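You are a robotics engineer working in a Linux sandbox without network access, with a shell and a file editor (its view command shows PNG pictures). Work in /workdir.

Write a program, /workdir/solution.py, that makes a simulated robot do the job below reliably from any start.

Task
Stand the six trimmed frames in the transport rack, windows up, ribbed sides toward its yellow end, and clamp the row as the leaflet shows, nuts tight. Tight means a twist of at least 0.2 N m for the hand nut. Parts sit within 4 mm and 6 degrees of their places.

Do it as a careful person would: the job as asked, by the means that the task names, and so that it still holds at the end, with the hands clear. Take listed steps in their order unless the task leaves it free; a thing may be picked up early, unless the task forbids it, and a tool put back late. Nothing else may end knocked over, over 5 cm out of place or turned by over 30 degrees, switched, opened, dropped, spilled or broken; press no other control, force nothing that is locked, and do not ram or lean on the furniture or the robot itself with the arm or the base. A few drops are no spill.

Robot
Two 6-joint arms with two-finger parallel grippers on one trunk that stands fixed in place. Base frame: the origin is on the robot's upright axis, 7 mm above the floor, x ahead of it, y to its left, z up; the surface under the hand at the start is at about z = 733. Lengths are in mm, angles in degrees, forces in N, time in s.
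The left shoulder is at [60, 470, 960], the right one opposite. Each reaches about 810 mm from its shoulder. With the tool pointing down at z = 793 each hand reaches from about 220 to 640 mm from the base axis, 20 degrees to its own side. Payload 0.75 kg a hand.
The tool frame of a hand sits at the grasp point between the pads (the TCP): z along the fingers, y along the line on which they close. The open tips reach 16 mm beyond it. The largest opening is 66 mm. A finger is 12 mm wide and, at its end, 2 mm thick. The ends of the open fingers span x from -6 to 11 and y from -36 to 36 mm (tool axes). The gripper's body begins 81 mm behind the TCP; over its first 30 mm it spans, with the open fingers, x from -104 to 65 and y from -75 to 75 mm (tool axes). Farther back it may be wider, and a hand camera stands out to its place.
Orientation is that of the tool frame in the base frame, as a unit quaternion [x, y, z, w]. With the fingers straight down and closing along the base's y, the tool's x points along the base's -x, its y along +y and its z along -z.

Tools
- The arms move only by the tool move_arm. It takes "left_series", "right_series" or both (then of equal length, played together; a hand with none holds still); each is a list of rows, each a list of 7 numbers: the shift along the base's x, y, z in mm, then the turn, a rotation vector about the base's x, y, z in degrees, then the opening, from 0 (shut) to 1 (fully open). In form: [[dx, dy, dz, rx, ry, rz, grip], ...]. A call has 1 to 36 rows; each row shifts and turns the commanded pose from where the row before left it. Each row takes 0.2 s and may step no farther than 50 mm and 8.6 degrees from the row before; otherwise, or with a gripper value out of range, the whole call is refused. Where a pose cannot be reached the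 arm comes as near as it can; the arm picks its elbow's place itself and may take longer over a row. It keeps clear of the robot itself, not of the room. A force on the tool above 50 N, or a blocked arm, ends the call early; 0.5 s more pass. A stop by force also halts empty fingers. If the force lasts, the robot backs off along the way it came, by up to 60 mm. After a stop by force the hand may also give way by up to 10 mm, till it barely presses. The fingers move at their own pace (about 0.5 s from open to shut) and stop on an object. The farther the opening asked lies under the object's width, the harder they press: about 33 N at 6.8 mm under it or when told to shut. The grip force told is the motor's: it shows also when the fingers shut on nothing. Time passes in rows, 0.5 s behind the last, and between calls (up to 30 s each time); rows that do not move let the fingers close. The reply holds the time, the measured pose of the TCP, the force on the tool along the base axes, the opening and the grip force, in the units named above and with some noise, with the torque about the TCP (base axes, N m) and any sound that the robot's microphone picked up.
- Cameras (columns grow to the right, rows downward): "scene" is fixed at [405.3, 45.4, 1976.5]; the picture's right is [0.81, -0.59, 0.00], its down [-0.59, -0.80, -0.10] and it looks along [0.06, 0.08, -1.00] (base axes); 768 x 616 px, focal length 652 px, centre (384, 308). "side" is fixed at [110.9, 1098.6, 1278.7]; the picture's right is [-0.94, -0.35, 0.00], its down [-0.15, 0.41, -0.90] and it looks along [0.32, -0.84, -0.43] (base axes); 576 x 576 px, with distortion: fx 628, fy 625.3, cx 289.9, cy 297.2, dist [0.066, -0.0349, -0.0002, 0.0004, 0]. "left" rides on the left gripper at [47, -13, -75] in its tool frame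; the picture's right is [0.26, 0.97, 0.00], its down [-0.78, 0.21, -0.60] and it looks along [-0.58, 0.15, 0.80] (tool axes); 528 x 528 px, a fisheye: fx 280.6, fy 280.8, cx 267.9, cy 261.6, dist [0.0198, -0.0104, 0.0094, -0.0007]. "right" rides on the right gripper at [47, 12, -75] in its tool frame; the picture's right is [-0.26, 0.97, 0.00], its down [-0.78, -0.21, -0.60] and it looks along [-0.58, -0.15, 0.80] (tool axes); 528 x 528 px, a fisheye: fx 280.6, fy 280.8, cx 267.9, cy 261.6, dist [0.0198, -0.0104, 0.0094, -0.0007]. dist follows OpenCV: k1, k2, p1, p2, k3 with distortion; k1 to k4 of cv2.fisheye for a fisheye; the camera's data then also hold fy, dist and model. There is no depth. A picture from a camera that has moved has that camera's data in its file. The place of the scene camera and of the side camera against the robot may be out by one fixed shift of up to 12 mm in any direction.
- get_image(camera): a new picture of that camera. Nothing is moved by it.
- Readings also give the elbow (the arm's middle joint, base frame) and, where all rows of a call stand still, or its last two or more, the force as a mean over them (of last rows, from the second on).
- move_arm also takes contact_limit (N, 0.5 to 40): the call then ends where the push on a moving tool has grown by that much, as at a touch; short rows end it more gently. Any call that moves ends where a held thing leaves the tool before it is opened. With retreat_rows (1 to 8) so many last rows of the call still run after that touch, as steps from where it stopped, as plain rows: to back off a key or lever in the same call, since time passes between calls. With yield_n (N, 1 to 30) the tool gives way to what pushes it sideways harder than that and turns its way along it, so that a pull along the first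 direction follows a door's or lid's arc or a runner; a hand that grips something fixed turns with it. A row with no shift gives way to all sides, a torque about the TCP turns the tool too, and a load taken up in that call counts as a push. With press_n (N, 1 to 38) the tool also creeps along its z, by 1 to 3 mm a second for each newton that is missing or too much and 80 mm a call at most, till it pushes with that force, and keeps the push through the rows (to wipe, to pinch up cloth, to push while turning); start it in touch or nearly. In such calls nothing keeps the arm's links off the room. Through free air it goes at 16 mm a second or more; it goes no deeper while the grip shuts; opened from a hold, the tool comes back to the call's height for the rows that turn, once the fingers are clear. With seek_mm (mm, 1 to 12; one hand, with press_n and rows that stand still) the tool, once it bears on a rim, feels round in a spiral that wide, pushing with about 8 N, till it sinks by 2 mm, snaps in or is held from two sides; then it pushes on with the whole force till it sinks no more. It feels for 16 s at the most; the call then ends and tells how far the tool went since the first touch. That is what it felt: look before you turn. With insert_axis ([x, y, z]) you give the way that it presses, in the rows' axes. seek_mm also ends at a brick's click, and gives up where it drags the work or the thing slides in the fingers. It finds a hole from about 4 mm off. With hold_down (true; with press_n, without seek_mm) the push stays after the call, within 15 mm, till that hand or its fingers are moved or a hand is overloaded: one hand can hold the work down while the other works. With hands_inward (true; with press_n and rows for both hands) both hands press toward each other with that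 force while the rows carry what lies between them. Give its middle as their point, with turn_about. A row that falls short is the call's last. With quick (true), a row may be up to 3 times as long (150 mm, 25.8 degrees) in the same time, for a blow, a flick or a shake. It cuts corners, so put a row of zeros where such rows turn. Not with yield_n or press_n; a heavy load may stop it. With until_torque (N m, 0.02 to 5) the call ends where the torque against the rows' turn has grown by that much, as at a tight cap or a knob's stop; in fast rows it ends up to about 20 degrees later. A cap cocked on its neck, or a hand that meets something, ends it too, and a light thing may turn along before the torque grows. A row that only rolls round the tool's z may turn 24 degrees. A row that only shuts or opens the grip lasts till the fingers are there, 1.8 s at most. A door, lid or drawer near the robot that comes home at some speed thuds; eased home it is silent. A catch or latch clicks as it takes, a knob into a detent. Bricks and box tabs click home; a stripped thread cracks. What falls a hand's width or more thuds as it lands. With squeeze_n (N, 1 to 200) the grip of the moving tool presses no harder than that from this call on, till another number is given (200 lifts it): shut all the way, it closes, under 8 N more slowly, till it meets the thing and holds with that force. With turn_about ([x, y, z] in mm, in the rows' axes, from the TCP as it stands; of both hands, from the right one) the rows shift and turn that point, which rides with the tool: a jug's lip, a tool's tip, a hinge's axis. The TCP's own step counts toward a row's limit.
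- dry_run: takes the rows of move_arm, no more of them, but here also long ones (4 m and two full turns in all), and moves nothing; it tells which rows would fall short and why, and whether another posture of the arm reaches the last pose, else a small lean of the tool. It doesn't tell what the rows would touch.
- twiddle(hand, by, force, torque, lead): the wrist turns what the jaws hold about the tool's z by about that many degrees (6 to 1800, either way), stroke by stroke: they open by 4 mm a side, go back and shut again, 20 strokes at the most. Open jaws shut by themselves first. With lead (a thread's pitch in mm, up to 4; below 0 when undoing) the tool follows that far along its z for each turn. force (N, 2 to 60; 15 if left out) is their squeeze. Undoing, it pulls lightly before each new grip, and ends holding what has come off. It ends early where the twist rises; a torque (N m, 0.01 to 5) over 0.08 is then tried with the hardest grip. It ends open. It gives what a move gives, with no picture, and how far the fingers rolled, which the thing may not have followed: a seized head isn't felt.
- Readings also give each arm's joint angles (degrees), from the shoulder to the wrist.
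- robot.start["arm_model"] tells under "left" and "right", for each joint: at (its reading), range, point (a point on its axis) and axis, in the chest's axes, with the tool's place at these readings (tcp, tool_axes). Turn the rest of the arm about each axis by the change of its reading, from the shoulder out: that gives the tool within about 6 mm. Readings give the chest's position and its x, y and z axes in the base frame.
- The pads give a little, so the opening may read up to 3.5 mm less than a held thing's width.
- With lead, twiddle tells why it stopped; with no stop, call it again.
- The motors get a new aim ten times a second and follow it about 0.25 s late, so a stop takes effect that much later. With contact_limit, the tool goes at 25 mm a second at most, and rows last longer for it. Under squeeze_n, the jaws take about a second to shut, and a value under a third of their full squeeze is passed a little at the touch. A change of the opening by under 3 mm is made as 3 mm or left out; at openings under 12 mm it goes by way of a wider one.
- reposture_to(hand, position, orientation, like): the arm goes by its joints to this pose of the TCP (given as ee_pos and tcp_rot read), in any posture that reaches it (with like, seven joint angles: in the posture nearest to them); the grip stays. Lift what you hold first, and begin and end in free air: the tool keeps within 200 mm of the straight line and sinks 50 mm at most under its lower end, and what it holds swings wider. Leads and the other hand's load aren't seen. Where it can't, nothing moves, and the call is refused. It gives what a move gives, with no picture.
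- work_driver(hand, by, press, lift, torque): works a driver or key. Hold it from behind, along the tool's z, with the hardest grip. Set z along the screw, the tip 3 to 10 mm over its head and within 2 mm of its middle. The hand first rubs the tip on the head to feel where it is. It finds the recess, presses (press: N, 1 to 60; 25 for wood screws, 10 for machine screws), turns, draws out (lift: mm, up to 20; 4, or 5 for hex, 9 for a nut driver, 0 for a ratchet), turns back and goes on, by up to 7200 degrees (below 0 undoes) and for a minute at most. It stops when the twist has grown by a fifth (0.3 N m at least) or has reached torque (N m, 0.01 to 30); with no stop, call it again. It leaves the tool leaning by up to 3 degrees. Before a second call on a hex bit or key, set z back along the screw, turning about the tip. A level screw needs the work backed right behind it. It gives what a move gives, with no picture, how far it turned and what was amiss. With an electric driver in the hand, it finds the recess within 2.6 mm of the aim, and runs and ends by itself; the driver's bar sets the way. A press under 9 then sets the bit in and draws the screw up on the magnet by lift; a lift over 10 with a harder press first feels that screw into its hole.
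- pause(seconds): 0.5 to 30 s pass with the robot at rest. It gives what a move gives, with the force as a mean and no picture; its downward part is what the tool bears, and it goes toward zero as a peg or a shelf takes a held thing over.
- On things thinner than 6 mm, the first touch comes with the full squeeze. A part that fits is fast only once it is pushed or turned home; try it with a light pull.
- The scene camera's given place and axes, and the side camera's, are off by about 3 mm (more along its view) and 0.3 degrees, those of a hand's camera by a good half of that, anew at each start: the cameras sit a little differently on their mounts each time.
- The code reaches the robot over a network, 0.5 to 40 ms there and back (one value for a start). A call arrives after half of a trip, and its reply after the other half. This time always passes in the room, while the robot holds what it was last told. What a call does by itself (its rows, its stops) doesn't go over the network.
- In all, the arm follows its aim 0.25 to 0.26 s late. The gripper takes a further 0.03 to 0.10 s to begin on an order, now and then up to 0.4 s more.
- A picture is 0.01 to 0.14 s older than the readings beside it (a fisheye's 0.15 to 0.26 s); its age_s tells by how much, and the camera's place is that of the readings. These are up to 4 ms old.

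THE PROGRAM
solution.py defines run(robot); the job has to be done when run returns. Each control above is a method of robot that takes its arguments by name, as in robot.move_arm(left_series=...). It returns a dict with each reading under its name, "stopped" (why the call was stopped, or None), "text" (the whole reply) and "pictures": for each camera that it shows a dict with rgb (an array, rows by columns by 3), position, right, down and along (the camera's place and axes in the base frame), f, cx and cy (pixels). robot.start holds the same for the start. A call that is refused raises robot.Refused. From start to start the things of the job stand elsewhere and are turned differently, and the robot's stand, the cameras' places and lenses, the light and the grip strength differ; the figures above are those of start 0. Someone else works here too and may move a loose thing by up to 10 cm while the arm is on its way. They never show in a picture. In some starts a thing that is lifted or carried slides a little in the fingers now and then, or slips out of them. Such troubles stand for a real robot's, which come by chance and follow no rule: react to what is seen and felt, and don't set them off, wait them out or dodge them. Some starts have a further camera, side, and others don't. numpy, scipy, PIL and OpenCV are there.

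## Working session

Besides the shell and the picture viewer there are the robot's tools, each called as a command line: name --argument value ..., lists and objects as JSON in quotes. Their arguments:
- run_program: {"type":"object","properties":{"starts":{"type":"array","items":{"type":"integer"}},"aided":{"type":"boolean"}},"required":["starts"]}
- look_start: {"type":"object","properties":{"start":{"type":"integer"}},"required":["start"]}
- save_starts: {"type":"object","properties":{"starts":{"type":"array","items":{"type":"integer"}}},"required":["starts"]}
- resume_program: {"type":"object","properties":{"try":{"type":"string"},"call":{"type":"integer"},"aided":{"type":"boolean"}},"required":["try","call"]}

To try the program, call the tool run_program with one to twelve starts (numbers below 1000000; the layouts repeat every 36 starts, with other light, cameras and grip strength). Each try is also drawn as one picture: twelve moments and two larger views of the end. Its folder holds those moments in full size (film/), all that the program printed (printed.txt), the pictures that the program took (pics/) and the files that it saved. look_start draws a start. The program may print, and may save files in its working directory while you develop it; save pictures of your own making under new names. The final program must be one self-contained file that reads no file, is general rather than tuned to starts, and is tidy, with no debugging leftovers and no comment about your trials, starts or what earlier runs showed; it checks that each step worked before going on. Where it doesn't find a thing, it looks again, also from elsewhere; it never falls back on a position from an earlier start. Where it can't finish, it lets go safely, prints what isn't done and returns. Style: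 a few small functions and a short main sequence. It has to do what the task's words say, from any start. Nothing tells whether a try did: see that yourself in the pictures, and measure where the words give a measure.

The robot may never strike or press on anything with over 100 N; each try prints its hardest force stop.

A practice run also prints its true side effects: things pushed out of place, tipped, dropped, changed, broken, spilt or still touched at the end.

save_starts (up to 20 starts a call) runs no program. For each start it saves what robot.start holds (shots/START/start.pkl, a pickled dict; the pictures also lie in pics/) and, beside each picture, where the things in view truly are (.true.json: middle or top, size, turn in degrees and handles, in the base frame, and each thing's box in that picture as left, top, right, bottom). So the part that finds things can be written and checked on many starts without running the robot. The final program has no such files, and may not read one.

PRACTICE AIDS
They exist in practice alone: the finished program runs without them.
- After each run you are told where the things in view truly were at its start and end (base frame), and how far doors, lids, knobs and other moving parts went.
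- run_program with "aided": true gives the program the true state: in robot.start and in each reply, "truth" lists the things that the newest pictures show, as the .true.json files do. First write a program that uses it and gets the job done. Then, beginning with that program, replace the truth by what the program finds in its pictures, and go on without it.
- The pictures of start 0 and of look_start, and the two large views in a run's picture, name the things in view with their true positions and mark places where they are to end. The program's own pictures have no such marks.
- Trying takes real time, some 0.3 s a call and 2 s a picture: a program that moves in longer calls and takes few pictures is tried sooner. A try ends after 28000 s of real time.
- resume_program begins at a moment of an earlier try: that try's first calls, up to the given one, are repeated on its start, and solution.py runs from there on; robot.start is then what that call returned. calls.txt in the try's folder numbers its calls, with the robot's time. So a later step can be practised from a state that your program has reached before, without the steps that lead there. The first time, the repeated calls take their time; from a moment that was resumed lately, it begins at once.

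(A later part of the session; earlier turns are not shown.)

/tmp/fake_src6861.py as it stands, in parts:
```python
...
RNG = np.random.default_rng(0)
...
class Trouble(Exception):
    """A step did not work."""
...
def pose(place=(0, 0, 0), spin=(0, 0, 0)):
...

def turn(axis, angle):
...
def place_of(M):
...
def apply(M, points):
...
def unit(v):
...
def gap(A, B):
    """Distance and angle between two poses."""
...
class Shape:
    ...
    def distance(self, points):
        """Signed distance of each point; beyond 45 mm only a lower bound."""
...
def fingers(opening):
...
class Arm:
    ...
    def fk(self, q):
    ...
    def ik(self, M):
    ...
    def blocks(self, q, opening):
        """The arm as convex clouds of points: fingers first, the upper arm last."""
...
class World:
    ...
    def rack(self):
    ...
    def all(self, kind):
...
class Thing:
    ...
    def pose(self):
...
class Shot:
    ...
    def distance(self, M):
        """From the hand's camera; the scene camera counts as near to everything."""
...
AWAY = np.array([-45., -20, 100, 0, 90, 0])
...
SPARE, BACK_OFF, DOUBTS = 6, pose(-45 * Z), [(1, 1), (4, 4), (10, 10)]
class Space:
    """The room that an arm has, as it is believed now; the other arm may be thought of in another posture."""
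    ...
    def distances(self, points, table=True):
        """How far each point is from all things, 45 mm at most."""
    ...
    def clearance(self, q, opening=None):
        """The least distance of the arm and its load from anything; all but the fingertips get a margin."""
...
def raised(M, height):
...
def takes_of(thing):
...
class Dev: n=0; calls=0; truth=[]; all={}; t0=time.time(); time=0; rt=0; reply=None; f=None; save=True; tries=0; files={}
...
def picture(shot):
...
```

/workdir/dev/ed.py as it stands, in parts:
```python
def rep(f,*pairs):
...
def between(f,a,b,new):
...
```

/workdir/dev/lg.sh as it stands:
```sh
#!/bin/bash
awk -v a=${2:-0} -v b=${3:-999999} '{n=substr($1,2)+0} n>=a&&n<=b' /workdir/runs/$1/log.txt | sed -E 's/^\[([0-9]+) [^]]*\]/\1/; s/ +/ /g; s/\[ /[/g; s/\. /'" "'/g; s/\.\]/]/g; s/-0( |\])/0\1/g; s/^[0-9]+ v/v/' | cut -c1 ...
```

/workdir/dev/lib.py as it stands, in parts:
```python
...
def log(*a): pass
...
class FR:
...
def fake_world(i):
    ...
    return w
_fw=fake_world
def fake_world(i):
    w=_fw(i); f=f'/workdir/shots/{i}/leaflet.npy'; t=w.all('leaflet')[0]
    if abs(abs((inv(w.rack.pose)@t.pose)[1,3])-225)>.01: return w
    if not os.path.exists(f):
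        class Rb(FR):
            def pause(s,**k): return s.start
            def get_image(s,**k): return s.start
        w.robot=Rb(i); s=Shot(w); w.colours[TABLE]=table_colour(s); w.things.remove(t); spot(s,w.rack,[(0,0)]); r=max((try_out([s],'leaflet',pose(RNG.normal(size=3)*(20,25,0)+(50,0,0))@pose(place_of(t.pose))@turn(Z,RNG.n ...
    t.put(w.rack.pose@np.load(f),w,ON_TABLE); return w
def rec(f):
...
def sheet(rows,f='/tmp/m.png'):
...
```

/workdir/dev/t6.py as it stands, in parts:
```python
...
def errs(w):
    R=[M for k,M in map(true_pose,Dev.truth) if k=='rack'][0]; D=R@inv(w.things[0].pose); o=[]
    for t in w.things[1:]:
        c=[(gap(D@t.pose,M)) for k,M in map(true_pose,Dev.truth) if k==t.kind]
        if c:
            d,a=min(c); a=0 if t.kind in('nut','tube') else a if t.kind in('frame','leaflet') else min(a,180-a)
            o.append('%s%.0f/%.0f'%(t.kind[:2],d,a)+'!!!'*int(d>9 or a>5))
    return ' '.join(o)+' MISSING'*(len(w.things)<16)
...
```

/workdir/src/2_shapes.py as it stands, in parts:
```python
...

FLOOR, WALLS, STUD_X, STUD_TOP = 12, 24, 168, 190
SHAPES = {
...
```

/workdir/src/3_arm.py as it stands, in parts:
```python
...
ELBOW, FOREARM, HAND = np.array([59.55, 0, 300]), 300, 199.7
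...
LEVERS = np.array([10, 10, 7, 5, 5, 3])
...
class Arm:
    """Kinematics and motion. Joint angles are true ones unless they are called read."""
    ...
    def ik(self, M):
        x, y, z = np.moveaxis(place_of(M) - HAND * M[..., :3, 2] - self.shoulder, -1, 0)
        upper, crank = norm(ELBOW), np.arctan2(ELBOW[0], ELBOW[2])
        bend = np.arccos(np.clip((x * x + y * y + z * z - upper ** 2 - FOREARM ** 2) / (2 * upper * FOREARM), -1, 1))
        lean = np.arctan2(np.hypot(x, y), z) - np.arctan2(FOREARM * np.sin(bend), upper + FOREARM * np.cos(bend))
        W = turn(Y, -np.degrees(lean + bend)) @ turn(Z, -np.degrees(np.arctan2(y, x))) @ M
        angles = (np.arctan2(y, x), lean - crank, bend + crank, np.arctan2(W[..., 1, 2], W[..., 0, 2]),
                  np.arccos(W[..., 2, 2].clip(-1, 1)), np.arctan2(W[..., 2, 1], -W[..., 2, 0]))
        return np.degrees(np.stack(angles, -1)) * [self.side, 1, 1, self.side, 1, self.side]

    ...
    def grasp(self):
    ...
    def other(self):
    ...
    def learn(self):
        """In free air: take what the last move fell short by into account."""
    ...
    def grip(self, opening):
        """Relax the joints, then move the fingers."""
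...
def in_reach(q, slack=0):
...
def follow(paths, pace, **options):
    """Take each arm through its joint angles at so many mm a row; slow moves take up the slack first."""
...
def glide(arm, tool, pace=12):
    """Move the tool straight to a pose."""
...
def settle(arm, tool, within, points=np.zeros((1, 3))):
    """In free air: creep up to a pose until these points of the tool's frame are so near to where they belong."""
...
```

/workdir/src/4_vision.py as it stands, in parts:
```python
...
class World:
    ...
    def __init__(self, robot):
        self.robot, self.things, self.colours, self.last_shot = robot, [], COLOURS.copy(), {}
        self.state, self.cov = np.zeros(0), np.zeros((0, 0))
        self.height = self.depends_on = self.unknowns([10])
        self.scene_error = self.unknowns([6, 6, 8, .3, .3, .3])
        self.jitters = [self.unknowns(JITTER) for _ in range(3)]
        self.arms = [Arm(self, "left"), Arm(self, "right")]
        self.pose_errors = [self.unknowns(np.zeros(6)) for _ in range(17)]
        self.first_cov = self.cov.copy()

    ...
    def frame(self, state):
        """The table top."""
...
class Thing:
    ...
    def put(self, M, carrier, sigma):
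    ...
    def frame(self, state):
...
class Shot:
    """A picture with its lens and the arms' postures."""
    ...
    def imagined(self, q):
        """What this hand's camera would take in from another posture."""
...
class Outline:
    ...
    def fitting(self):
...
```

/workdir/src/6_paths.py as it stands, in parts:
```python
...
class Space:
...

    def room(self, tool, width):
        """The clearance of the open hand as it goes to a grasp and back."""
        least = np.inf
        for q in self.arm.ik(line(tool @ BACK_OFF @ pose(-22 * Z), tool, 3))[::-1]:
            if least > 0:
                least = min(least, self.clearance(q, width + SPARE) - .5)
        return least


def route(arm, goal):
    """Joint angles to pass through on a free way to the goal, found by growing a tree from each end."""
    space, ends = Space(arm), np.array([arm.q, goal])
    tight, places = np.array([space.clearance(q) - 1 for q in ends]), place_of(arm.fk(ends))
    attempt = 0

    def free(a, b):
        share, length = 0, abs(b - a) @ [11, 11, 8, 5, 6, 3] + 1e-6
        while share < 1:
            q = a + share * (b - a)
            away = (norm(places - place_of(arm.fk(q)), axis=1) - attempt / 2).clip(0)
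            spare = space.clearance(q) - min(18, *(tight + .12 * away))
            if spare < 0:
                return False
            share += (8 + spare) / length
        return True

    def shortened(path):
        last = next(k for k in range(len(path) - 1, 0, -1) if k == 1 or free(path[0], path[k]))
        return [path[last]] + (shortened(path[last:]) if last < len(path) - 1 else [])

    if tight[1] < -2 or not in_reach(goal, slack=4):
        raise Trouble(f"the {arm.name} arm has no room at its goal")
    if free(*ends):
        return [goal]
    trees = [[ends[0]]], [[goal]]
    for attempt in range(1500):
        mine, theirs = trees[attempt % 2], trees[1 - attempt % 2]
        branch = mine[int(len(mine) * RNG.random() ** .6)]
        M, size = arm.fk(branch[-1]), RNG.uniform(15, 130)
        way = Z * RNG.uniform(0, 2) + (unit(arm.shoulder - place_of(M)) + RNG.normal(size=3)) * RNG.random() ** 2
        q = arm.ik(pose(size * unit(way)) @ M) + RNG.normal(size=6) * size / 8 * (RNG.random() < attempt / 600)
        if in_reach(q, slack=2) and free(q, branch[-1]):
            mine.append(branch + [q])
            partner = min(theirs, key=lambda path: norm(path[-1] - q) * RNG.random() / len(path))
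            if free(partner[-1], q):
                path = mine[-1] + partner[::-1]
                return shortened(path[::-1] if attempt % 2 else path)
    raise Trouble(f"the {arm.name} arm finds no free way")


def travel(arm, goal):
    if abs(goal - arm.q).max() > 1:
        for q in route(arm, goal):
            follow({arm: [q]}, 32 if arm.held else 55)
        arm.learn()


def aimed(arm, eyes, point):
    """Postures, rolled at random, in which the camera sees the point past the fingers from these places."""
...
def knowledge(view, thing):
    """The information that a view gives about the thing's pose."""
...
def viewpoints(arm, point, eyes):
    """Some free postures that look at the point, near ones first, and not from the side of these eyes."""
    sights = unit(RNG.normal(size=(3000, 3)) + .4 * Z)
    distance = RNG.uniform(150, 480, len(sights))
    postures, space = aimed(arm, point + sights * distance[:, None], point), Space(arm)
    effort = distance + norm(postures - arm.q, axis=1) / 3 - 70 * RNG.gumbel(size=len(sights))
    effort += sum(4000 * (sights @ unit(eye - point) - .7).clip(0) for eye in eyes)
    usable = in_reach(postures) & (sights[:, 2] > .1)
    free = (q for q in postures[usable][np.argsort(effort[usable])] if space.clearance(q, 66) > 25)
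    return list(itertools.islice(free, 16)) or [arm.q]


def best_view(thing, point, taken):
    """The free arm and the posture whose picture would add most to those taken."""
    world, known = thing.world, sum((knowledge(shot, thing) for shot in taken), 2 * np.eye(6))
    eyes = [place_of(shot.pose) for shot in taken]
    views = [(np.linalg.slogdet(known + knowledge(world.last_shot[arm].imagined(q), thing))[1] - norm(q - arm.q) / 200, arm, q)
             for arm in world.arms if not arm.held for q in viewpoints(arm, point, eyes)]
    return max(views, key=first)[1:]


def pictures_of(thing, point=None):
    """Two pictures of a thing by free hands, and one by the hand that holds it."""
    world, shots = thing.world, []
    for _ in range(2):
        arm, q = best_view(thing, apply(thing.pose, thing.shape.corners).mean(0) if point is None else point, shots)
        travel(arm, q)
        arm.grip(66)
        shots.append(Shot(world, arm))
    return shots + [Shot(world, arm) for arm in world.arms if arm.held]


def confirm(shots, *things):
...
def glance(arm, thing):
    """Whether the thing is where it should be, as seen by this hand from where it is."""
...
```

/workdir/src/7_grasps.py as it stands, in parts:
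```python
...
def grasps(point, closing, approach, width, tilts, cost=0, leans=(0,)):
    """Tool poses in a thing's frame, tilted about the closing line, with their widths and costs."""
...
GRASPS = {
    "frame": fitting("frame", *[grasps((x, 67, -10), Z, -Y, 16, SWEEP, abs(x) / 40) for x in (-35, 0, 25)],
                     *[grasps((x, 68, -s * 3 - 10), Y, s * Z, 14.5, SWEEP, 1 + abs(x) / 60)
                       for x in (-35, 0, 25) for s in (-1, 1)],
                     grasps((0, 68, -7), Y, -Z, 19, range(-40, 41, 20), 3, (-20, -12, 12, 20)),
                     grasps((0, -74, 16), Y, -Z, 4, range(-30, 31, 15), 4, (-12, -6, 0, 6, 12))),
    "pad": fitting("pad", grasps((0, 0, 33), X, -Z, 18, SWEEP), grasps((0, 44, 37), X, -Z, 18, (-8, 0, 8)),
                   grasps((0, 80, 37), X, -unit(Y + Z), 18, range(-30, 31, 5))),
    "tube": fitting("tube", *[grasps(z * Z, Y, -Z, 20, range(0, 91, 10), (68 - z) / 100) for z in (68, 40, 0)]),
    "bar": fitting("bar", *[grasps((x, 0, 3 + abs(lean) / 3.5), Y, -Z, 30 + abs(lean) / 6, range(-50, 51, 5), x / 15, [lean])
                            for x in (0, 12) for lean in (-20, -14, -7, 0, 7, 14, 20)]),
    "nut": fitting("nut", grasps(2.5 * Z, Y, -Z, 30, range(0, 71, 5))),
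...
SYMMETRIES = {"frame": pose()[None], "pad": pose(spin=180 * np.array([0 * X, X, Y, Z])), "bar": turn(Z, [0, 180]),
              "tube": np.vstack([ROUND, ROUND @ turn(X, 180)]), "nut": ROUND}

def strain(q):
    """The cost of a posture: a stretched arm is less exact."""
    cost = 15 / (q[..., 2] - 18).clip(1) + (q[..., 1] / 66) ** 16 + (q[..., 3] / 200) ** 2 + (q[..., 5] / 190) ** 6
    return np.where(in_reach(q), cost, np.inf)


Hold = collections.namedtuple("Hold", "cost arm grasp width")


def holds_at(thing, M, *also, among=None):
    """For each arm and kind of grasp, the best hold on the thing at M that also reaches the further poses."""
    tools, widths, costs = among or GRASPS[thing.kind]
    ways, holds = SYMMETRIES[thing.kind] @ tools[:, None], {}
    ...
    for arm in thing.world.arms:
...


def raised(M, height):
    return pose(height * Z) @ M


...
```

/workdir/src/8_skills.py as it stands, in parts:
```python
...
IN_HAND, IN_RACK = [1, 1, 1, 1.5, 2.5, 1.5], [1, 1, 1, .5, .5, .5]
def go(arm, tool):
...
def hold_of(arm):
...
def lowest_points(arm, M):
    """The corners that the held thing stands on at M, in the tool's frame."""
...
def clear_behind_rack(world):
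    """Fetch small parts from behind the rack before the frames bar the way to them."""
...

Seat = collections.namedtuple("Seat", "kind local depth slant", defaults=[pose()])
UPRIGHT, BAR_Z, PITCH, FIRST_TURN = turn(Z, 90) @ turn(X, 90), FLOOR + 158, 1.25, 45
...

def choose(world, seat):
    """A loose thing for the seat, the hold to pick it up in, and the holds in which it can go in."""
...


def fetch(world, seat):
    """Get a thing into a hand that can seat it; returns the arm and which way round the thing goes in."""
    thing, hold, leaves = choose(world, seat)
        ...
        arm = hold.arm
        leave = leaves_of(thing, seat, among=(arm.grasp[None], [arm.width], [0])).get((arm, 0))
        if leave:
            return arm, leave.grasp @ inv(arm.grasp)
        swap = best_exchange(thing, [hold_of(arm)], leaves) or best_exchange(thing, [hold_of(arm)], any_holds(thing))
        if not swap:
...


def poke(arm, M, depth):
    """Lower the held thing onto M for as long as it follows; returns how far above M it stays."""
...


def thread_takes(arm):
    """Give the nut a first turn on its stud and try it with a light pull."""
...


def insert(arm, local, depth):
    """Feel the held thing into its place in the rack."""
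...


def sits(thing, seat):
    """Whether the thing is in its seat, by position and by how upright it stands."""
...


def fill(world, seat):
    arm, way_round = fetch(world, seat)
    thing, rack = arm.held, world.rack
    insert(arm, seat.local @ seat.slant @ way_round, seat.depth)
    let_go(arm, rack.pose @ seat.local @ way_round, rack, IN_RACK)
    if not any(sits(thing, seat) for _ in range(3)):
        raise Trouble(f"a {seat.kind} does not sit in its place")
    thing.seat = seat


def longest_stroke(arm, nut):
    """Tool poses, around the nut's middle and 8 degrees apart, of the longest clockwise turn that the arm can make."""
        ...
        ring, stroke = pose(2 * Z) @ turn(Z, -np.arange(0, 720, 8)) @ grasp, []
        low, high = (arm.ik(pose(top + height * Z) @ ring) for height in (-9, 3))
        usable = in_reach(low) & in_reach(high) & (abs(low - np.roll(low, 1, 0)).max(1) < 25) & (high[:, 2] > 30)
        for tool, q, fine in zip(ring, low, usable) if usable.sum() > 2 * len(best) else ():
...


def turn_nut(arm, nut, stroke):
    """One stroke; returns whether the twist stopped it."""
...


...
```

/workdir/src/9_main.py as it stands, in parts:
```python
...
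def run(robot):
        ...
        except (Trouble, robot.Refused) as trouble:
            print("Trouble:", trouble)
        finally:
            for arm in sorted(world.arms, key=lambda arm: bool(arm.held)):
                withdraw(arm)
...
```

```bash
cd /workdir && sed -n 460,476p runs/026_start0/calls.txt | tr '\n' ';'; cat > dev/t15.py <<'E'
exec(open('/workdir/dev/lib.py').read())
w0,s0,t0,d,who=rec('026_0:0462'); print([t['centre'] for t in Dev.truth if 'pad' in t['name']]); qL0,qR0=[a.q for a in w0.arms]
w,shots,t,d,who=rec('026_0:0475'); L,R=w.arms; pad=min(w.all('pad'),key=lambda p:p.pose[1,3]); print(place_of(pad.pose),qL0,qR0)
qs=[qR0]+[s.postures[R][0]+R.offsets for s in shots[:2]]
for a,b in zip(qs,qs[1:]):
    print(b,place_of(R.fk(b)))
    print(np.array([[pad.shape.distance(apply(inv(pad.pose),B)).min() for B in R.blocks(q,66)] for q in np.linspace(a,b,40)]).min(0).round())
sp=Space(L); print(min(pad.shape.distance(apply(inv(pad.pose)@L.fk(q),sp.load)).min() for q in np.linspace(qL0,L.q,40)))
sheet([[cv2.resize(picture(s),(640,640)) for s in shots]])
E
python3 dev/t15.py
```

```text
460 856.9 s move_arm;461 857.9 s pause;462 857.9 s get_image;463 864.6 s move_arm;464 871.4 s move_arm;465 873.1 s move_arm;466 874.2 s move_arm;467 879.4 s move_arm;468 880.4 s pause;469 880.4 s get_image;470 884.1 s move_arm;471 885.6 s move_arm;472 886.6 s pause;473 886.6 s get_image;474 887.7 s pause;475 887.7 s get_image;476 894.7 s move_arm;[[362.0, 228.0, 778.0], [367.0, 23.0, 778.0]]
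[368.38  17.66 776.1 ] [  -8.24    6.34  111.52   20.48   68.71 -113.17] [-45.39 -19.88 100.1    0.08  89.94  -0.29]
[ 31.6   29.57  76.54  40.7   52.43 118.75] [492.85 -82.5  959.21]
[149. 188. 156. 197. 174. 218. 197. 230. 214. 257. 311. 449.]
[ 61.81  21.83  97.46 -39.43  31.95  34.28] [372.51 -28.97 915.52]
[ 71.  69.  84.  85. 113. 115. 138. 161. 184. 120. 242. 449.]
34.18872955137442
```

View /tmp/m.png

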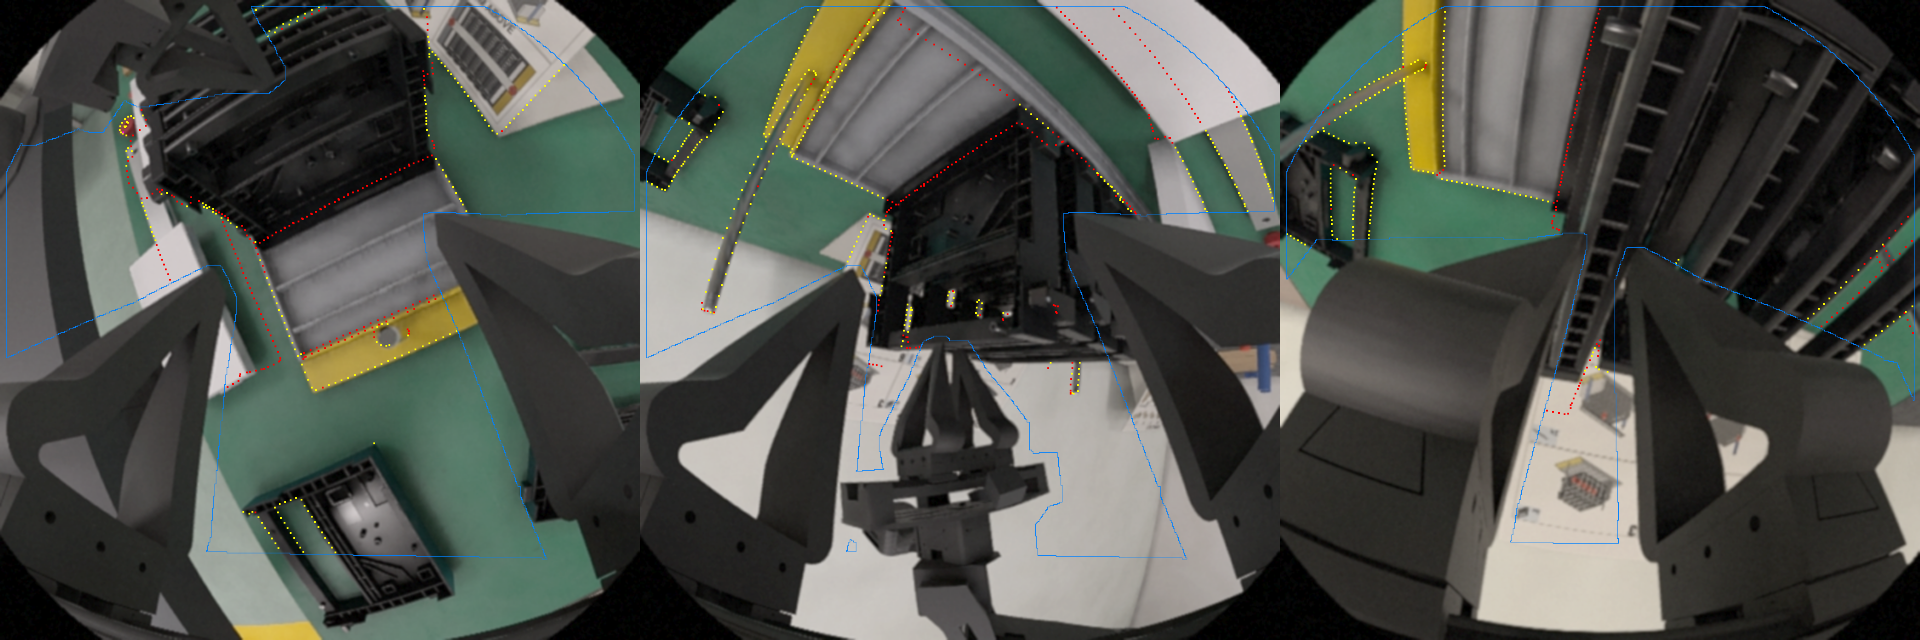

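```bash
cd /workdir && W=200 dev/lg.sh 026_start29 178 190 | grep -v WITHD; cat > dev/t15.py <<'E'
exec(open('/workdir/dev/lib.py').read())
w,shots,t,d,who=rec('026_29:018[67]'); _spot(shots,t,d); print(who,place_of(w.rack.pose),[(x.kind,place_of(inv(w.rack.pose)@x.pose).round()) for x in w.things if norm(place_of(x.pose-t.pose))<300])
H=sorted(takes_of(t).values(),key=first); print(len(H))
for h in H[:5]:
    a=h.arm; T=t.pose@h.grasp; s=Space(a); a.width=30; s2=Space(a,t)
    sp=max(range(SPARE, 21, 2), key=lambda spare: min(spare / 2, 1 + s2.distances(apply(T, np.vstack(fingers(a.width + spare))) + 8 * Z).min()))
    print(a.name,round(h.cost,1),a.ik(T).round(),T[:3,2],sp,np.array([[s.clearance(a.ik(T@pose(-b*Z)),30+o) for b in(0,22,45,67,90,120)] for o in(6,sp)]).round(1).tolist(),np.round([s.clearance(a.ik(raised(T@BACK_OFF,b)),30+sp) for b in(10,30,60,100)]),a.ik(raised(T@BACK_OFF,60))[2])
E
python3 dev/t15.py
```

```text
v0179_1 sits lr rack 0.74 moved 1.3 0.0 err [0.2 -4.2 -1.8 0 0 -0.4]
v0179_2 sits lr frame 0.75 moved 0.2 0.2 err [-0.9 0.1 -0.2 0.4 0.5 -0.2]
179 sits True [-106.5 1.7 87.8] true [-105.7 1.6 88 ] 90 90.0
179 FILLED frame cpu 124 mem 332
v0186_3 examine lr nut 0.80 moved 1.0 0.0 err [-1.3 -0.5 0 0 0 0 ]
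186 TAKE nut [694 215 747] left at[0 0 2] z[0.6 -0.2 -0.8] y[0.3 0.9 0 ] c3.0 [22 60 60 -4 20 5]
188 TROUBLE the left arm finds no free way @ take approach go travel route
190 CHECKPOINT survey
['examine'] [487.44  43.48 739.01] [('rack', array([-0.,  0.,  0.])), ('leaflet', array([-61., 295., 135.])), ('frame', array([-333.,   22.,   75.])), ('frame', array([-395.,   18.,   75.])), ('frame', array([-106.,    2.,   88.])), ('nut', array([-206.,  172.,    8.]))]
4
left 3.0 [22. 60. 60. -4. 20.  5.] [ 0.6  -0.22 -0.77] 20 [[1.3, 8.1, 16.3, 10.1, 6.7, -2.4], [1.3, 13.6, 16.3, 10.1, 6.7, -2.4]] [15. 13. 18. 31.] 72.03773039670848
left 3.1 [22. 62. 53. -2. 30.  4.] [ 0.54 -0.2  -0.82] 20 [[1.3, 8.3, 16.2, 12.6, 11.5, 6.4], [1.3, 13.6, 16.2, 12.6, 11.5, 6.4]] [16. 16. 19. 35.] 64.61564926481925
left 3.5 [22. 65. 45. -1. 40.  3.] [ 0.47 -0.17 -0.87] 20 [[1.5, 8.5, 16.3, 15.9, 16.1, 23.6], [1.5, 13.7, 16.3, 15.9, 16.1, 23.6]] [16. 16. 20. 40.] 55.508831743368745
left 4.5 [ 19.  66.  42.  12.  43. 158.] [ 0.41 -0.29 -0.87] 20 [[1.5, 8.5, 0.9, -4.8, -4.4, 2.0], [1.5, 10.9, 0.9, -4.8, -4.4, 2.0]] [-3.  2. 14. 40.] 53.38542315230107
```

```bash
cd /workdir/src && PYTHONPATH=../dev python3 - <<'E'
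from ed import *
rep('3_arm.py','/ (2 * upper * FOREARM), -1, 1))','/ (2 * upper * FOREARM), -1, .992))')
rep('2_shapes.py','FLOOR, WALLS, STUD_X, STUD_TOP = 12, 24, 168, 190','FLOOR, WALLS, STUD_X, STUD_TOP = 12.5, 24, 168, 190')
rep('6_paths.py','''    attempt = 0

    def free(a, b):
        share, length = 0, abs(b - a) @ [11, 11, 8, 5, 6, 3] + 1e-6
        while share < 1:
            q = a + share * (b - a)
            away = (norm(places - place_of(arm.fk(q)), axis=1) - attempt / 2).clip(0)
            spare = space.clearance(q) - min(18, *(tight + .12 * away))
            if spare < 0:
                return False
            share += (8 + spare) / length
        return True
''','''
    def free(a, b, need=0):
        """Whether a leg gives things a wide berth; near the ends it may be narrower, the more so in need."""
        share, length = 0, abs(b - a) @ [11, 11, 8, 5, 6, 3] + 1e-6
        while share < 1:
            q = a + share * (b - a)
            away, clearance = (norm(places - place_of(arm.fk(q)), axis=1) - need / 4).clip(0), space.clearance(q)
            if clearance < min(30, *(np.minimum(tight, 3000 / (100 + need)) + .15 * away)):
                return False
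            share += max(8, clearance) / length
        return True
''','if tight[1] < -2 or','if tight[1] < -6 or','free(q, branch[-1]):','free(q, branch[-1], attempt):','if free(partner[-1], q):','if free(partner[-1], q, attempt):',
'''def travel(arm, goal):
    if abs(goal - arm.q).max() > 1:
        for q in route(arm, goal):
            follow({arm: [q]}, 32 if arm.held else 55)
''','''def travel(arm, goal):
    """Go to a posture on a free way, easing in and out of each leg."""
    if abs(goal - arm.q).max() > 1:
        for q in route(arm, goal):
            pace = 40 if arm.held else 90
            phase = np.linspace(0, np.pi, 3 + int(1.6 * norm((q - arm.q) * LEVERS) / pace))[1:, None]
            follow({arm: arm.q + (q - arm.q) * (1 - np.cos(phase)) / 2}, pace)
''','space.clearance(q, 66) > 25','space.clearance(q, 66) > 32')
between('6_paths.py','def best_view','def pictures_of','''def best_view(thing, point, taken):
    """The free arm and the posture whose picture, with those taken, would leave least doubt about the thing's corners."""
    world, known = thing.world, sum((knowledge(shot, thing) for shot in taken), np.eye(6))
    slopes = apply(thing.frame(world.state + np.eye(len(world.state))[thing.error]) - thing.pose, thing.shape.corners)
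    slopes = slopes.reshape(6, -1) * thing.freedom[:, None]

    def cost(arm, q):
        doubt = np.trace(slopes.T @ inv(known + knowledge(world.last_shot[arm].imagined(q), thing)) @ slopes)
        return np.log(doubt) + norm(q - arm.q) / 800

    views = [(cost(arm, q), arm, q) for arm in world.arms if not arm.held
             for q in viewpoints(arm, point, [place_of(shot.pose) for shot in taken])]
    return min(views, key=first)[1:]


''')
rep('7_grasps.py','''grasps((0, 44, 37), X, -Z, 18, (-8, 0, 8)),
                   grasps((0, 80, 37), X, -unit(Y + Z), 18, range(-30, 31, 5))),''','''grasps((0, 80, 37), X, -unit(Y + Z), 18, range(-30, 31, 5)),
                   *[grasps((0, y, 37), X, -Z, 18, range(-12, 13, 4)) for y in (34, 40, 46, 52)]),''',
'''    "bar": fitting("bar", *[grasps((x, 0, 3 + abs(lean) / 3.5), Y, -Z, 30 + abs(lean) / 6, range(-50, 51, 5), x / 15, [lean])
                            for x in (0, 12) for lean in (-20, -14, -7, 0, 7, 14, 20)]),''',
'''    "bar": fitting("bar", *[grasps((x, 0, 3), Y, -Z, 30, range(-45, 46, 5), x / 12) for x in (0, 9, 18)]),''',
'''def strain(q):''','''def strain(q, slack=0):''','np.where(in_reach(q), cost, np.inf)','np.where(in_reach(q, slack), cost, np.inf)',
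'"cost arm grasp width")','"cost arm grasp width slant", defaults=[None])')
between('7_grasps.py','def holds_at','def raised','''def holds_at(thing, M, *also, only=None):
    """For each arm and kind of grasp, or only for a hold that it has, the best hold on the thing at M that also
    reaches the further poses."""
    tools, widths, costs = (only.grasp[None], [only.width], [0]) if only else GRASPS[thing.kind]
    ways, holds, slack = SYMMETRIES[thing.kind] @ tools[:, None], {}, 3 if only else 0
    needed = np.array([M @ ways @ BACK_OFF] + [place @ ways for place in (M, *also)])
    for arm in [only.arm] if only else thing.world.arms:
        space, whims = Space(arm, thing, AWAY), RNG.random(len(tools)) * thing.world.setbacks / 3
        for k, strains in enumerate(strain(arm.ik(needed), slack).max(0)):
            for way in np.argsort(strains)[:np.isfinite(strains).sum()]:
                room = space.room(M @ ways[k, way], widths[k], slack)
                if room > 0:
                    hold = Hold(strains[way] + costs[k] / 2 + 4 / (room + 1) + whims[k], arm, ways[k, way], widths[k])
                    holds[arm, k] = min(holds.get((arm, k), hold), hold, key=first)
                if room > 3:
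                    break
    return holds


''')
rep('6_paths.py','def room(self, tool, width):','def room(self, tool, width, slack=0):','self.clearance(q, width + SPARE) - .5)','self.clearance(q, width + SPARE) - .5 + slack)')
rep('4_vision.py','''        self.state, self.cov = np.zeros(0), np.zeros((0, 0))''','''        self.state, self.cov, self.setbacks = np.zeros(0), np.zeros((0, 0)), 0''')
between('8_skills.py','Seat = collections','def choose','''Seat = collections.namedtuple("Seat", "kind local depth play slants", defaults=[pose()[None]])
UPRIGHT, BAR_Z, PITCH, FIRST_TURN, TIGHT = turn(Z, 90) @ turn(X, 90), 171, 1.25, 45, .3
SEATS = [*[Seat("frame", pose((x, 0, 88)) @ UPRIGHT, 12, 2.2) for x in range(-105, 106, 42)],
         *[Seat("pad", pose((s * 138.3, 0, 58)), 10, 1.5, pose(-42 * Z, s * np.outer([8, 5], Y)) @ pose(44 * Z))
           for s in (-1, 1)],
         *[Seat("tube", pose((x, 0, 91)), 177, .8) for x in (-STUD_X, STUD_X)],
         Seat("bar", pose(BAR_Z * Z), 21, 1, turn(X, sorted(range(-21, 22, 3), key=abs))),
         *[Seat("nut", pose((x, 0, STUD_TOP + 5)), 3, .8) for x in (-STUD_X, STUD_X)]]
RING = turn(Z, [0, 180, 60, 240, 120, 300])[:, :3, 0]
NUDGES = np.vstack([0 * RING[:2], RING, 0 * RING[:2], 2 * RING])


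def leaves_of(thing, seat, only=None):
    """The holds in which the thing can go into its seat; it goes in at more of a slant only if the arms need that."""
    leaves = {}
    for slant, penalty in zip(seat.slants, gap(seat.slants[0], seat.slants)[1] / 3):
        if all(hold.cost > penalty + 2 for hold in leaves.values()):
            M = thing.world.rack.pose @ seat.local @ slant
            also = raised(M, seat.depth + 8), M @ turn(Z, -FIRST_TURN * (seat.kind == "nut"))
            for key, hold in holds_at(thing, M, *also, only=only).items():
                hold = hold._replace(cost=hold.cost + penalty, slant=slant)
                leaves[key] = min(leaves.get(key, hold), hold, key=first)
    return leaves


''')
rep('8_skills.py','''    """Get a thing into a hand that can seat it; returns the arm and which way round the thing goes in."""''','''    """Get a thing into a hand that can seat it; returns the hold in which it goes in."""''',
'''        leave = leaves_of(thing, seat, among=(arm.grasp[None], [arm.width], [0])).get((arm, 0))
        if leave:
            return arm, leave.grasp @ inv(arm.grasp)
''','''        for leave in leaves_of(thing, seat, only=hold_of(arm)).values():
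            return leave
''')
between('8_skills.py','def poke','def thread_takes','''def lower(arm, M, goal):
    """Bring the held thing down to this height over M, if it follows; returns its height."""
    glide(arm, raised(M, goal) @ arm.grasp, 4)
    return (arm.held.pose - M)[2, 3]


def rub(arm, M):
    """Work the held thing to and fro across M."""
    ways = np.array([X, -X, 0 * X, Y, -Y, 0 * X]) @ arm.world.rack.pose[:3, :3].T
    size = 2.2 + norm(lowest_points(arm, M).mean(0)) / 35
    follow({arm: arm.ik(pose(size * ways) @ M @ arm.grasp)}, 7)


def poke(arm, M, depth):
    """Feel the held thing down onto M; returns how far above M it stays."""
    settle(arm, raised(M, depth + 4) @ arm.grasp, .5, lowest_points(arm, M))
    for goal in [goal for goal in (depth - 8, depth - 16, *range(depth - 24, 0, -25)) if goal > 0] + [-5]:
        if goal < depth - 30:
            travel(arm.other, AWAY)
        height = lower(arm, M, goal)
        if height > max(goal + 4.5, .5 if arm.held.kind == "nut" else 3):
            rub(arm, raised(M, height - 2.5))
            height = lower(arm, M, goal)
        if height > goal + 4.5:
            break
    return height


''')
between('8_skills.py','def insert','def sits','''def insert(arm, seat, local):
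    """Feel the held thing into this pose in the rack."""
    thing, rack = arm.held, arm.world.rack
    go(arm, raised(rack.pose @ local, seat.depth + 10) @ arm.grasp)
    for nudge in pose(seat.play * NUDGES):
        confirm(pictures_of(thing, apply(arm.tool, lowest_points(arm, rack.pose @ local)).mean(0)), thing, rack)
        if poke(arm, rack.pose @ nudge @ local, seat.depth) < 4 and (thing.kind != "nut" or thread_takes(arm)):
            return
        glide(arm, raised(rack.pose @ nudge @ local, seat.depth + 10) @ arm.grasp, 8)
    raise Trouble(f"a {thing.kind} does not go in")


''')
rep('8_skills.py','''    arm, way_round = fetch(world, seat)
    thing, rack = arm.held, world.rack
    insert(arm, seat.local @ seat.slant @ way_round, seat.depth)
''','''    _, arm, grasp, _, slant = fetch(world, seat)
    thing, rack, way_round = arm.held, world.rack, grasp @ inv(arm.grasp)
    insert(arm, seat, seat.local @ slant @ way_round)
''','    thing.seat = seat\n','    thing.seat, world.setbacks = seat, 0\n','for height in (-9, 3))','for height in (-9, 16))','(high[:, 2] > 30)','(low[:, 2] > 32)')
between('8_skills.py','def turn_nut',None,'''def turn_nut(arm, nut, stroke, opening, friction):
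    """One stroke in short steps, which ends where the nut is tight; returns the twists, less the arm's friction."""
    nut.world.rack.doubt(1.5, .5)
    glance(arm, nut)
    centre, sinking, twists = place_of(nut.pose), np.outer(np.arange(len(stroke)), Z) * PITCH / 45, []
    path = arm.ik(pose(centre - sinking) @ stroke)
    settle(arm, pose(centre) @ stroke[0], 1.2)
    arm.grip(opening)
    for *step, idle in zip(path[1::2], path[2::2], friction):
        if opening or sum(twists[-2:]) < 2 * TIGHT:
            follow({arm: step}, 40)
            twists.append(arm.torque[2] - idle)
            nut.local = pose(-sinking[2] * (not opening and twists[-1] < TIGHT)) @ nut.local
    arm.grip(46)
    follow({arm: arm.ik(pose(centre + 4 * Z) @ stroke[:2 * len(twists):3][::-1])}, 100)
    arm.learn()
    return twists


def tighten(nut):
    """Turn a nut down until a fresh stroke meets its twist at once; a stroke with open fingers tells the arm's friction."""
    rack = nut.world.rack
    stroke, arm = max(((longest_stroke(arm, nut), arm) for arm in nut.world.arms), key=lambda way: len(way[0]))
    if len(stroke) < 7:
        raise Trouble("no hand can turn a nut")
    nut.put(rack.pose @ pose((nut.seat.local[0, 3], 0, (inv(rack.pose) @ nut.pose)[2, 3])), rack, [.1, .1, 1, 0, 0, 0])
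    arm.width = 30
    arm.grip(46)
    go(arm, pose(place_of(nut.pose) + 16 * Z) @ stroke[0])
    friction = turn_nut(arm, nut, stroke, 46, np.zeros(len(stroke)))
    for _ in range(200 // len(friction) + 3):
        twists = turn_nut(arm, nut, stroke, 0, friction)
        if len(twists) <= 4 and sum(twists[-2:]) >= 2 * TIGHT and (inv(rack.pose) @ nut.pose)[2, 3] < BAR_Z + 18.5:
            glide(arm, raised(arm.tool, 20))
            return
    raise Trouble("a nut does not come tight")


''')
rep('9_main.py','''            print("Trouble:", trouble)
''','''            print("Trouble:", trouble)
            world.setbacks += 1
''')
E
cd ..; tail -5 src/8_skills.py; head -4 src/9_main.py
cat > dev/fake.py <<'E'
# the whole plan on a kinematic stand-in: finds planning dead ends
exec(open('/workdir/dev/lib.py').read())
class Rb(FR):
    def pause(s,**k): return None
    def get_image(s,**k): return s.start
def play(series,**k):
    for a,rows in series.items():
        a.world.robot.t+=.2*len(rows)+.5*(1+len(rows)//36); a.read=a.wanted; a.opening=a.jaws or {18:10.2,4:1.8,19:16}.get(a.width,a.width)
def spot(shots,thing,doubts):
    w=thing.world
    if thing.carrier in w.arms: w.state[thing.error]=RNG.normal(size=6)*[.9,.4,.9,.7,.7,.5]
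    return 1
def try_out(shots,kind,M): Dev.n+=1; return -Dev.n,1,M
def lower(arm,M,goal): glide(arm,raised(M,max(goal,0))@arm.grasp,4); return max(goal,0)
_tt=thread_takes
def thread_takes(arm): _tt(arm); glide(arm,raised(arm.tool,-4)); return True
_tn=turn_nut
def turn_nut(arm,nut,stroke,opening,friction):
    if opening: out.append('T%s%d'%(arm.name[0],len(stroke))); return _tn(arm,nut,stroke,opening,friction)
    nut.local[2,3]=187; return [1,1]
_take=take; _fetch=fetch; _route=route
def take(t,h): out.append(h.arm.name[0].upper()+'^'*bool(h.arm.other.held)); _take(t,h)
def fetch(w,s):
    h=_fetch(w,s)
    if s.kind=='bar': out.append('@%d/%d'%(abs((h.grasp@pose(9*Z))[0,3]),gap(h.slant,pose())[1]+.1))
    if h.cost>3: out.append('(%.0f)'%h.cost)
    return h
def route(a,g):
    t=time.time(); r=_route(a,g)
    if time.time()-t>5: out.append('[%ds,%d]'%(time.time()-t,len(r)))
    return r
KINDS=os.environ.get('K','frame pad tube bar nut').split()
note=Arm.note
for st in eval(sys.argv[1]):
    Arm.note=note; w=fake_world(st); w.robot=Rb(st); Arm.note=lambda s,r:None; out=[]; t0=time.time(); RNG=np.random.default_rng(int(os.environ.get('SEED',0)))
    for a in w.arms: a.read=a.wanted=AWAY; a.command=a.fk(AWAY); Shot(w,a)
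    for seat in SEATS+[None]:
        out.append(' '+(seat.kind[0] if seat else ''))
        try:
            if not seat:
                for n in w.all('nut')*('nut' in KINDS): tighten(n)
                for a in w.arms: travel(a,AWAY)
                continue
            if seat.kind=='frame' and 'nut' in KINDS: clear_behind_rack(w)
            if seat.kind in KINDS: fill(w,seat); continue
        except Trouble as e: out.append('XXX<%s @%s>'%(e,' '.join(f.name for f in traceback.extract_tb(e.__traceback__)[1:4])))
        if not seat: continue
        thing=next((a.held for a in w.arms if a.held),None) or min((t for t in w.all(seat.kind) if not t.seat),key=lambda t:gap(t.pose,w.rack.pose@seat.local)[0])
        for a in w.arms: a.held=None; a.read=a.wanted=AWAY; a.command=a.fk(AWAY)
        thing.put(w.rack.pose@seat.local,w.rack,IN_RACK); thing.seat=seat
    print(st,''.join(out),'%.0f/%.0f'%(time.time()-t0,w.robot.t),flush=True)
E
(python3 dev/fake.py "[11,2,5]" & python3 dev/fake.py "[26,9,15]"; wait) 2>&1 | tail -20
```

```text
            glide(arm, raised(arm.tool, 20))
            return
    raise Trouble("a nut does not come tight")


# ---------------------------------------------------------------- the job

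def look_around(world):
    shots = survey(world)
26  fL fLL fL fLR^ fR fR pLL[6s,4] pR tL tLR^ bL@8/21(9) nL nLR Tl16Tr15 87/1201
Traceback (most recent call last):
  File "/workdir/dev/fake.py", line 35, in <module>
    Arm.note=note; w=fake_world(st); w.robot=Rb(st); Arm.note=lambda s,r:None; out=[]; t0=time.time(); RNG=np.random.default_rng(int(os.environ.get('SEED',0)))
                     ~~~~~~~~~~^^^^
  File "<string>", line 44, in fake_world
  File "<string>", line 44, in <genexpr>
TypeError: Evidence.search() missing 1 required positional argument: 'ruled_out'
11  fR fLR^ fLR fLR^ fRL^R fRR pL(3)[6s,5] pR tL tR bR@0/0 nL nLR Tl16Tr21 102/1339
Traceback (most recent call last):
  File "/workdir/dev/fake.py", line 35, in <module>
    Arm.note=note; w=fake_world(st); w.robot=Rb(st); Arm.note=lambda s,r:None; out=[]; t0=time.time(); RNG=np.random.default_rng(int(os.environ.get('SEED',0)))
                     ~~~~~~~~~~^^^^
  File "<string>", line 44, in fake_world
  File "<string>", line 44, in <genexpr>
TypeError: Evidence.search() missing 1 required positional argument: 'ruled_out'
```

```bash
cd /workdir && sed -i "s/resting('leaflet',60))\[1\]/resting('leaflet',60),[])[1]/; s/spot(s,w.rack,\[(0,0)\])/_spot([s],w.rack,[(0,0)])/; s/r=max((try_out(\[s\]/r=max((_try_out([s]/; s/^_fw=fake_world/_fw=fake_world; _try_out=try_out/" dev/lib.py && ls shots/*/leaflet.npy | wc -l; (python3 dev/fake.py "range(0,36,2)" > /tmp/f0.txt 2>&1 & python3 dev/fake.py "range(1,36,2)" > /tmp/f1.txt 2>&1; wait); cat /tmp/f0.txt /tmp/f1.txt | sort -n
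```

```text
7
Still running in the background as job /tmp/bash_jobs.1000/d1705e33d260 (pid 6944).
```

```bash
cat /tmp/f0.txt /tmp/f1.txt | sort -n
```

```text
                                                           ~~~^^^^^^^^^^^^^^^^^^^^^^^^^^^^^^^^^^^^^^^^^^^^^^^^^^^^^^^^^^^^^^^^^^^^^^^^^^^^^^^^^^^^^^^^^^^^^^^^
    thing=next((a.held for a in w.arms if a.held),None) or min((t for t in w.all(seat.kind) if not t.seat),key=lambda t:gap(t.pose,w.rack.pose@seat.local)[0])
  File "/workdir/dev/fake.py", line 48, in <module>
0  fL fL fL fL fRL^ fR pL pR[5s,8] tL tLR^ bL@0/0 nL nLXXX<the left arm does not reach that far @fill insert thread_takes> Tl42Tr21 93/1170
Traceback (most recent call last):
ValueError: min() iterable argument is empty
leaflet 12 (np.float64(68.39999999999998), np.float64(0.7916666666666666)) [-61.85 247.   133.02]
leaflet 13 (np.float64(64.79999999999998), np.float64(0.782608695652174)) [ 97.21 212.32 133.16]
leaflet 14 (np.float64(44.400000000000006), np.float64(0.6612903225806451)) [-95.81 251.09 133.55]
leaflet 16 (np.float64(64.19999999999999), np.float64(0.781021897810219)) [ 18.82 268.87 133.58]
leaflet 17 (np.float64(59.39999999999999), np.float64(0.7410071942446043)) [-30.92 251.6  132.71]
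leaflet 19 (np.float64(64.59999999999998), np.float64(0.7483443708609272)) [-13.72 219.76 134.43]
leaflet 2 (np.float64(107.99999999999999), np.float64(0.8571428571428571)) [-26.4  213.32 134.15]
leaflet 22 (np.float64(101.6), np.float64(0.845771144278607)) [-60.44 199.2  135.36]
leaflet 23 (np.float64(58.0), np.float64(0.7285714285714285)) [ 36.35 228.47 132.43]
leaflet 24 (np.float64(61.199999999999996), np.float64(0.7727272727272727)) [-48.81 232.09 132.25]
leaflet 25 (np.float64(89.4), np.float64(0.8324022346368715)) [-42.8  240.4  132.65]
leaflet 27 (np.float64(69.6), np.float64(0.7577639751552795)) [-48.06 250.06 133.08]
leaflet 28 (np.float64(67.79999999999998), np.float64(0.7902097902097902)) [-109.84  255.17  132.9 ]
leaflet 30 (np.float64(66.59999999999997), np.float64(0.7872340425531915)) [ 53.99 237.51 133.28]
leaflet 32 (np.float64(57.4), np.float64(0.751937984496124)) [-18.21 260.48 132.9 ]
leaflet 4 (np.float64(68.39999999999998), np.float64(0.7916666666666666)) [-68.82 275.12 135.35]
leaflet 5 (np.float64(55.0), np.float64(0.7307692307692307)) [-51.7  274.1  133.05]
leaflet 6 (np.float64(68.39999999999998), np.float64(0.7916666666666666)) [-88.14 224.52 133.32]
leaflet 7 (np.float64(69.59999999999997), np.float64(0.7945205479452054)) [-28.65 234.24 133.9 ]
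leaflet 9 (np.float64(107.39999999999998), np.float64(0.8564593301435407)) [-47.88 238.73 134.41]
1  fL fL fL fLR^ fRR fR pL[7s,7] pR tL tLR^ bXXX<no bar can be taken to its place @fill fetch fetch> nL nLR Tl42Tr20 98/1180
2  fL fLR^ fLR^ fLR^ fR fRR pLL[5s,4] pR tL tLR^ bR@0/3(3) nL nLR Tl18Tr21 85/1308
3  fR fR fLR^ fLL fLLR^ fL pR pL[5s,4] tLR^ tL bR@1/0 nLR nL Tr22Tl22 106/1334
4  fL fLR^ fL fLR^ fR fR pLL[7s,6] pR tL tLR^ bR@0/0 nL nLR Tl18Tr41 102/1242
5  fL fLR^ fL fLR^ fRR fR pLL[5s,6] pR[5s,7] tL tLR^ bR@1/0 nL nLR Tl22Tr41 109/1321
6  fL fLR^ fL fLL fRL^ fR pLL pR tL tLR^ bL@10/6(5) nL nLR Tl19Tr19 94/1255
7  fL fLR^ fL fLR^ fR fRR pLL[6s,5] pR tL tLR^ bR@0/0 nL nLR Tl16Tr41 98/1292
8  fL fLR^ fLL fLR^ fR fR pLL pR tL tLR^ bR@7/9(5) nL nLR Tl18Tr19 101/1312
9  fL fL fL fL fR fRR pL[7s,8] pR[5s,5] tL tLR^ bL@0/0 nL nLR Tl42Tr22 112/1241
10  fL fL fL fLR^ fR fR pL[6s,6] pR[5s,8] tL tLR^ bL@0/0 nL nLR Tl41Tr41 121/1243
11  fR fLR^ fLR fLR^ fRL^R fRR pL(3)[7s,5] pR tL tR bR@0/0 nL nLR Tl16Tr21 110/1339
12  fL fLR^ fL fLR^ fR fR pL pR[6s,6] tL tLR^ bR@0/0 nL nLR Tl19Tr41 98/1228
13  fL fL fL fLR^ fRL^LLXXX<no hand gets a hold that lets a frame go in @fill fetch fetch> fLR^ pLL pR[5s,7] tL tLR^ bL@1/0 nL nLR Tl41Tr15 104/1323
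14  fL fLL fL fLR^ fR fXXX<no frame can be taken to its place @fill fetch fetch> pL pR tL tLR^ bL@0/0 nL nLR Tl41Tr22 97/1210
15  fL fLR^ fLR^ fLR^ fR fR pLL pR[5s,7] tL tLR^ bL@8/9(5) nL nLR Tl20Tr17 97/1297
16  fLR^L^R^XXX<no hand gets a hold that lets a frame go in @fill fetch fetch> fLR^ fLR^ fLR^ fR fR pLL[5s,7] pR tLXXX<the left arm does not reach that far @fill insert poke> tLR^ bR@0/0 nL nRXXX<the right arm does not reach that far @fill insert thread_takes> Tl8Tr42 97/1259
17  fL fL fL fLL fRL^ fR pLL pR tL tLR^ bL@1/0 nL nLR Tl22Tr18 98/1269
18  fL fLR^ fLL fLR^ fR fR pL[6s,9] pR[5s,7] tL tLR^ bR@0/0 nL nLR Tl18Tr42 117/1348
19  fL fL fLR^ fLR^ fR fR pL pR[5s,5] tL tLR^ bRL@9/0 nL nLR Tl41Tr17 102/1307
20  fLL fL fL fL fRL^ fR pL pR[6s,7] tL tL bL@0/0 nL nLXXX<the left arm does not reach that far @fill insert thread_takes> Tl42Tr17 102/1148
21  fL fLR^ fLL fLR^ fR fR pLL[6s,5] pR tL tLR^ bR@0/6(5) nL nLR Tl18Tr20 97/1262
22  fL fL fL fLR^ fR fR pL pR tL tLR^ bL@8/0 nL nLR Tl41Tr19 91/1207
23  fL fLR^ fLR^ fLR^ fR fR pL pR tL tLR^ bR@0/0 nL nLR Tl14Tr42 92/1283
24  fR fLR^ fLR fLR^ fR fR pR pR[5s,5] tR tR bR@1/0 nL nLR Tr10Tr21 85/1194
25  fL fL fL fLR^ fRL^LLXXX<no hand gets a hold that lets a frame go in @fill fetch fetch> fLR^ pL[5s,7] pR[6s,9] tL tLR^ bL@1/0 nL nLR Tl41Tr18 108/1318
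26  fL fLL fL fLR^ fR fR pLL[7s,4] pR tL tLR^ bL@8/21(9) nL nLR Tl16Tr15 96/1201
27  fL fL fL fLR^ fR fRR pLL pR tL tLR^ bR@17/0 nL nLXXX<no hand gets a hold that lets a nut go in @fill fetch fetch> Tl42Tr41 120/1201
28  fL fLR^ fLL fLR^ fRR fR pL pR[5s,5] tL tLR^ bR@0/0 nL nLR Tl19Tr41 104/1285
30  fL fL fL fLR^ fR fRR pRL^[6s,8] pR tL tLR^ bL@0/0 nL nLR Tl42Tr12 101/1301
32  fL fLR^ fL fLR^ fR fR pL[5s,6] pR tL tLR^ bL@9/6(4) nL nLR Tl20Tr17 93/1217
```

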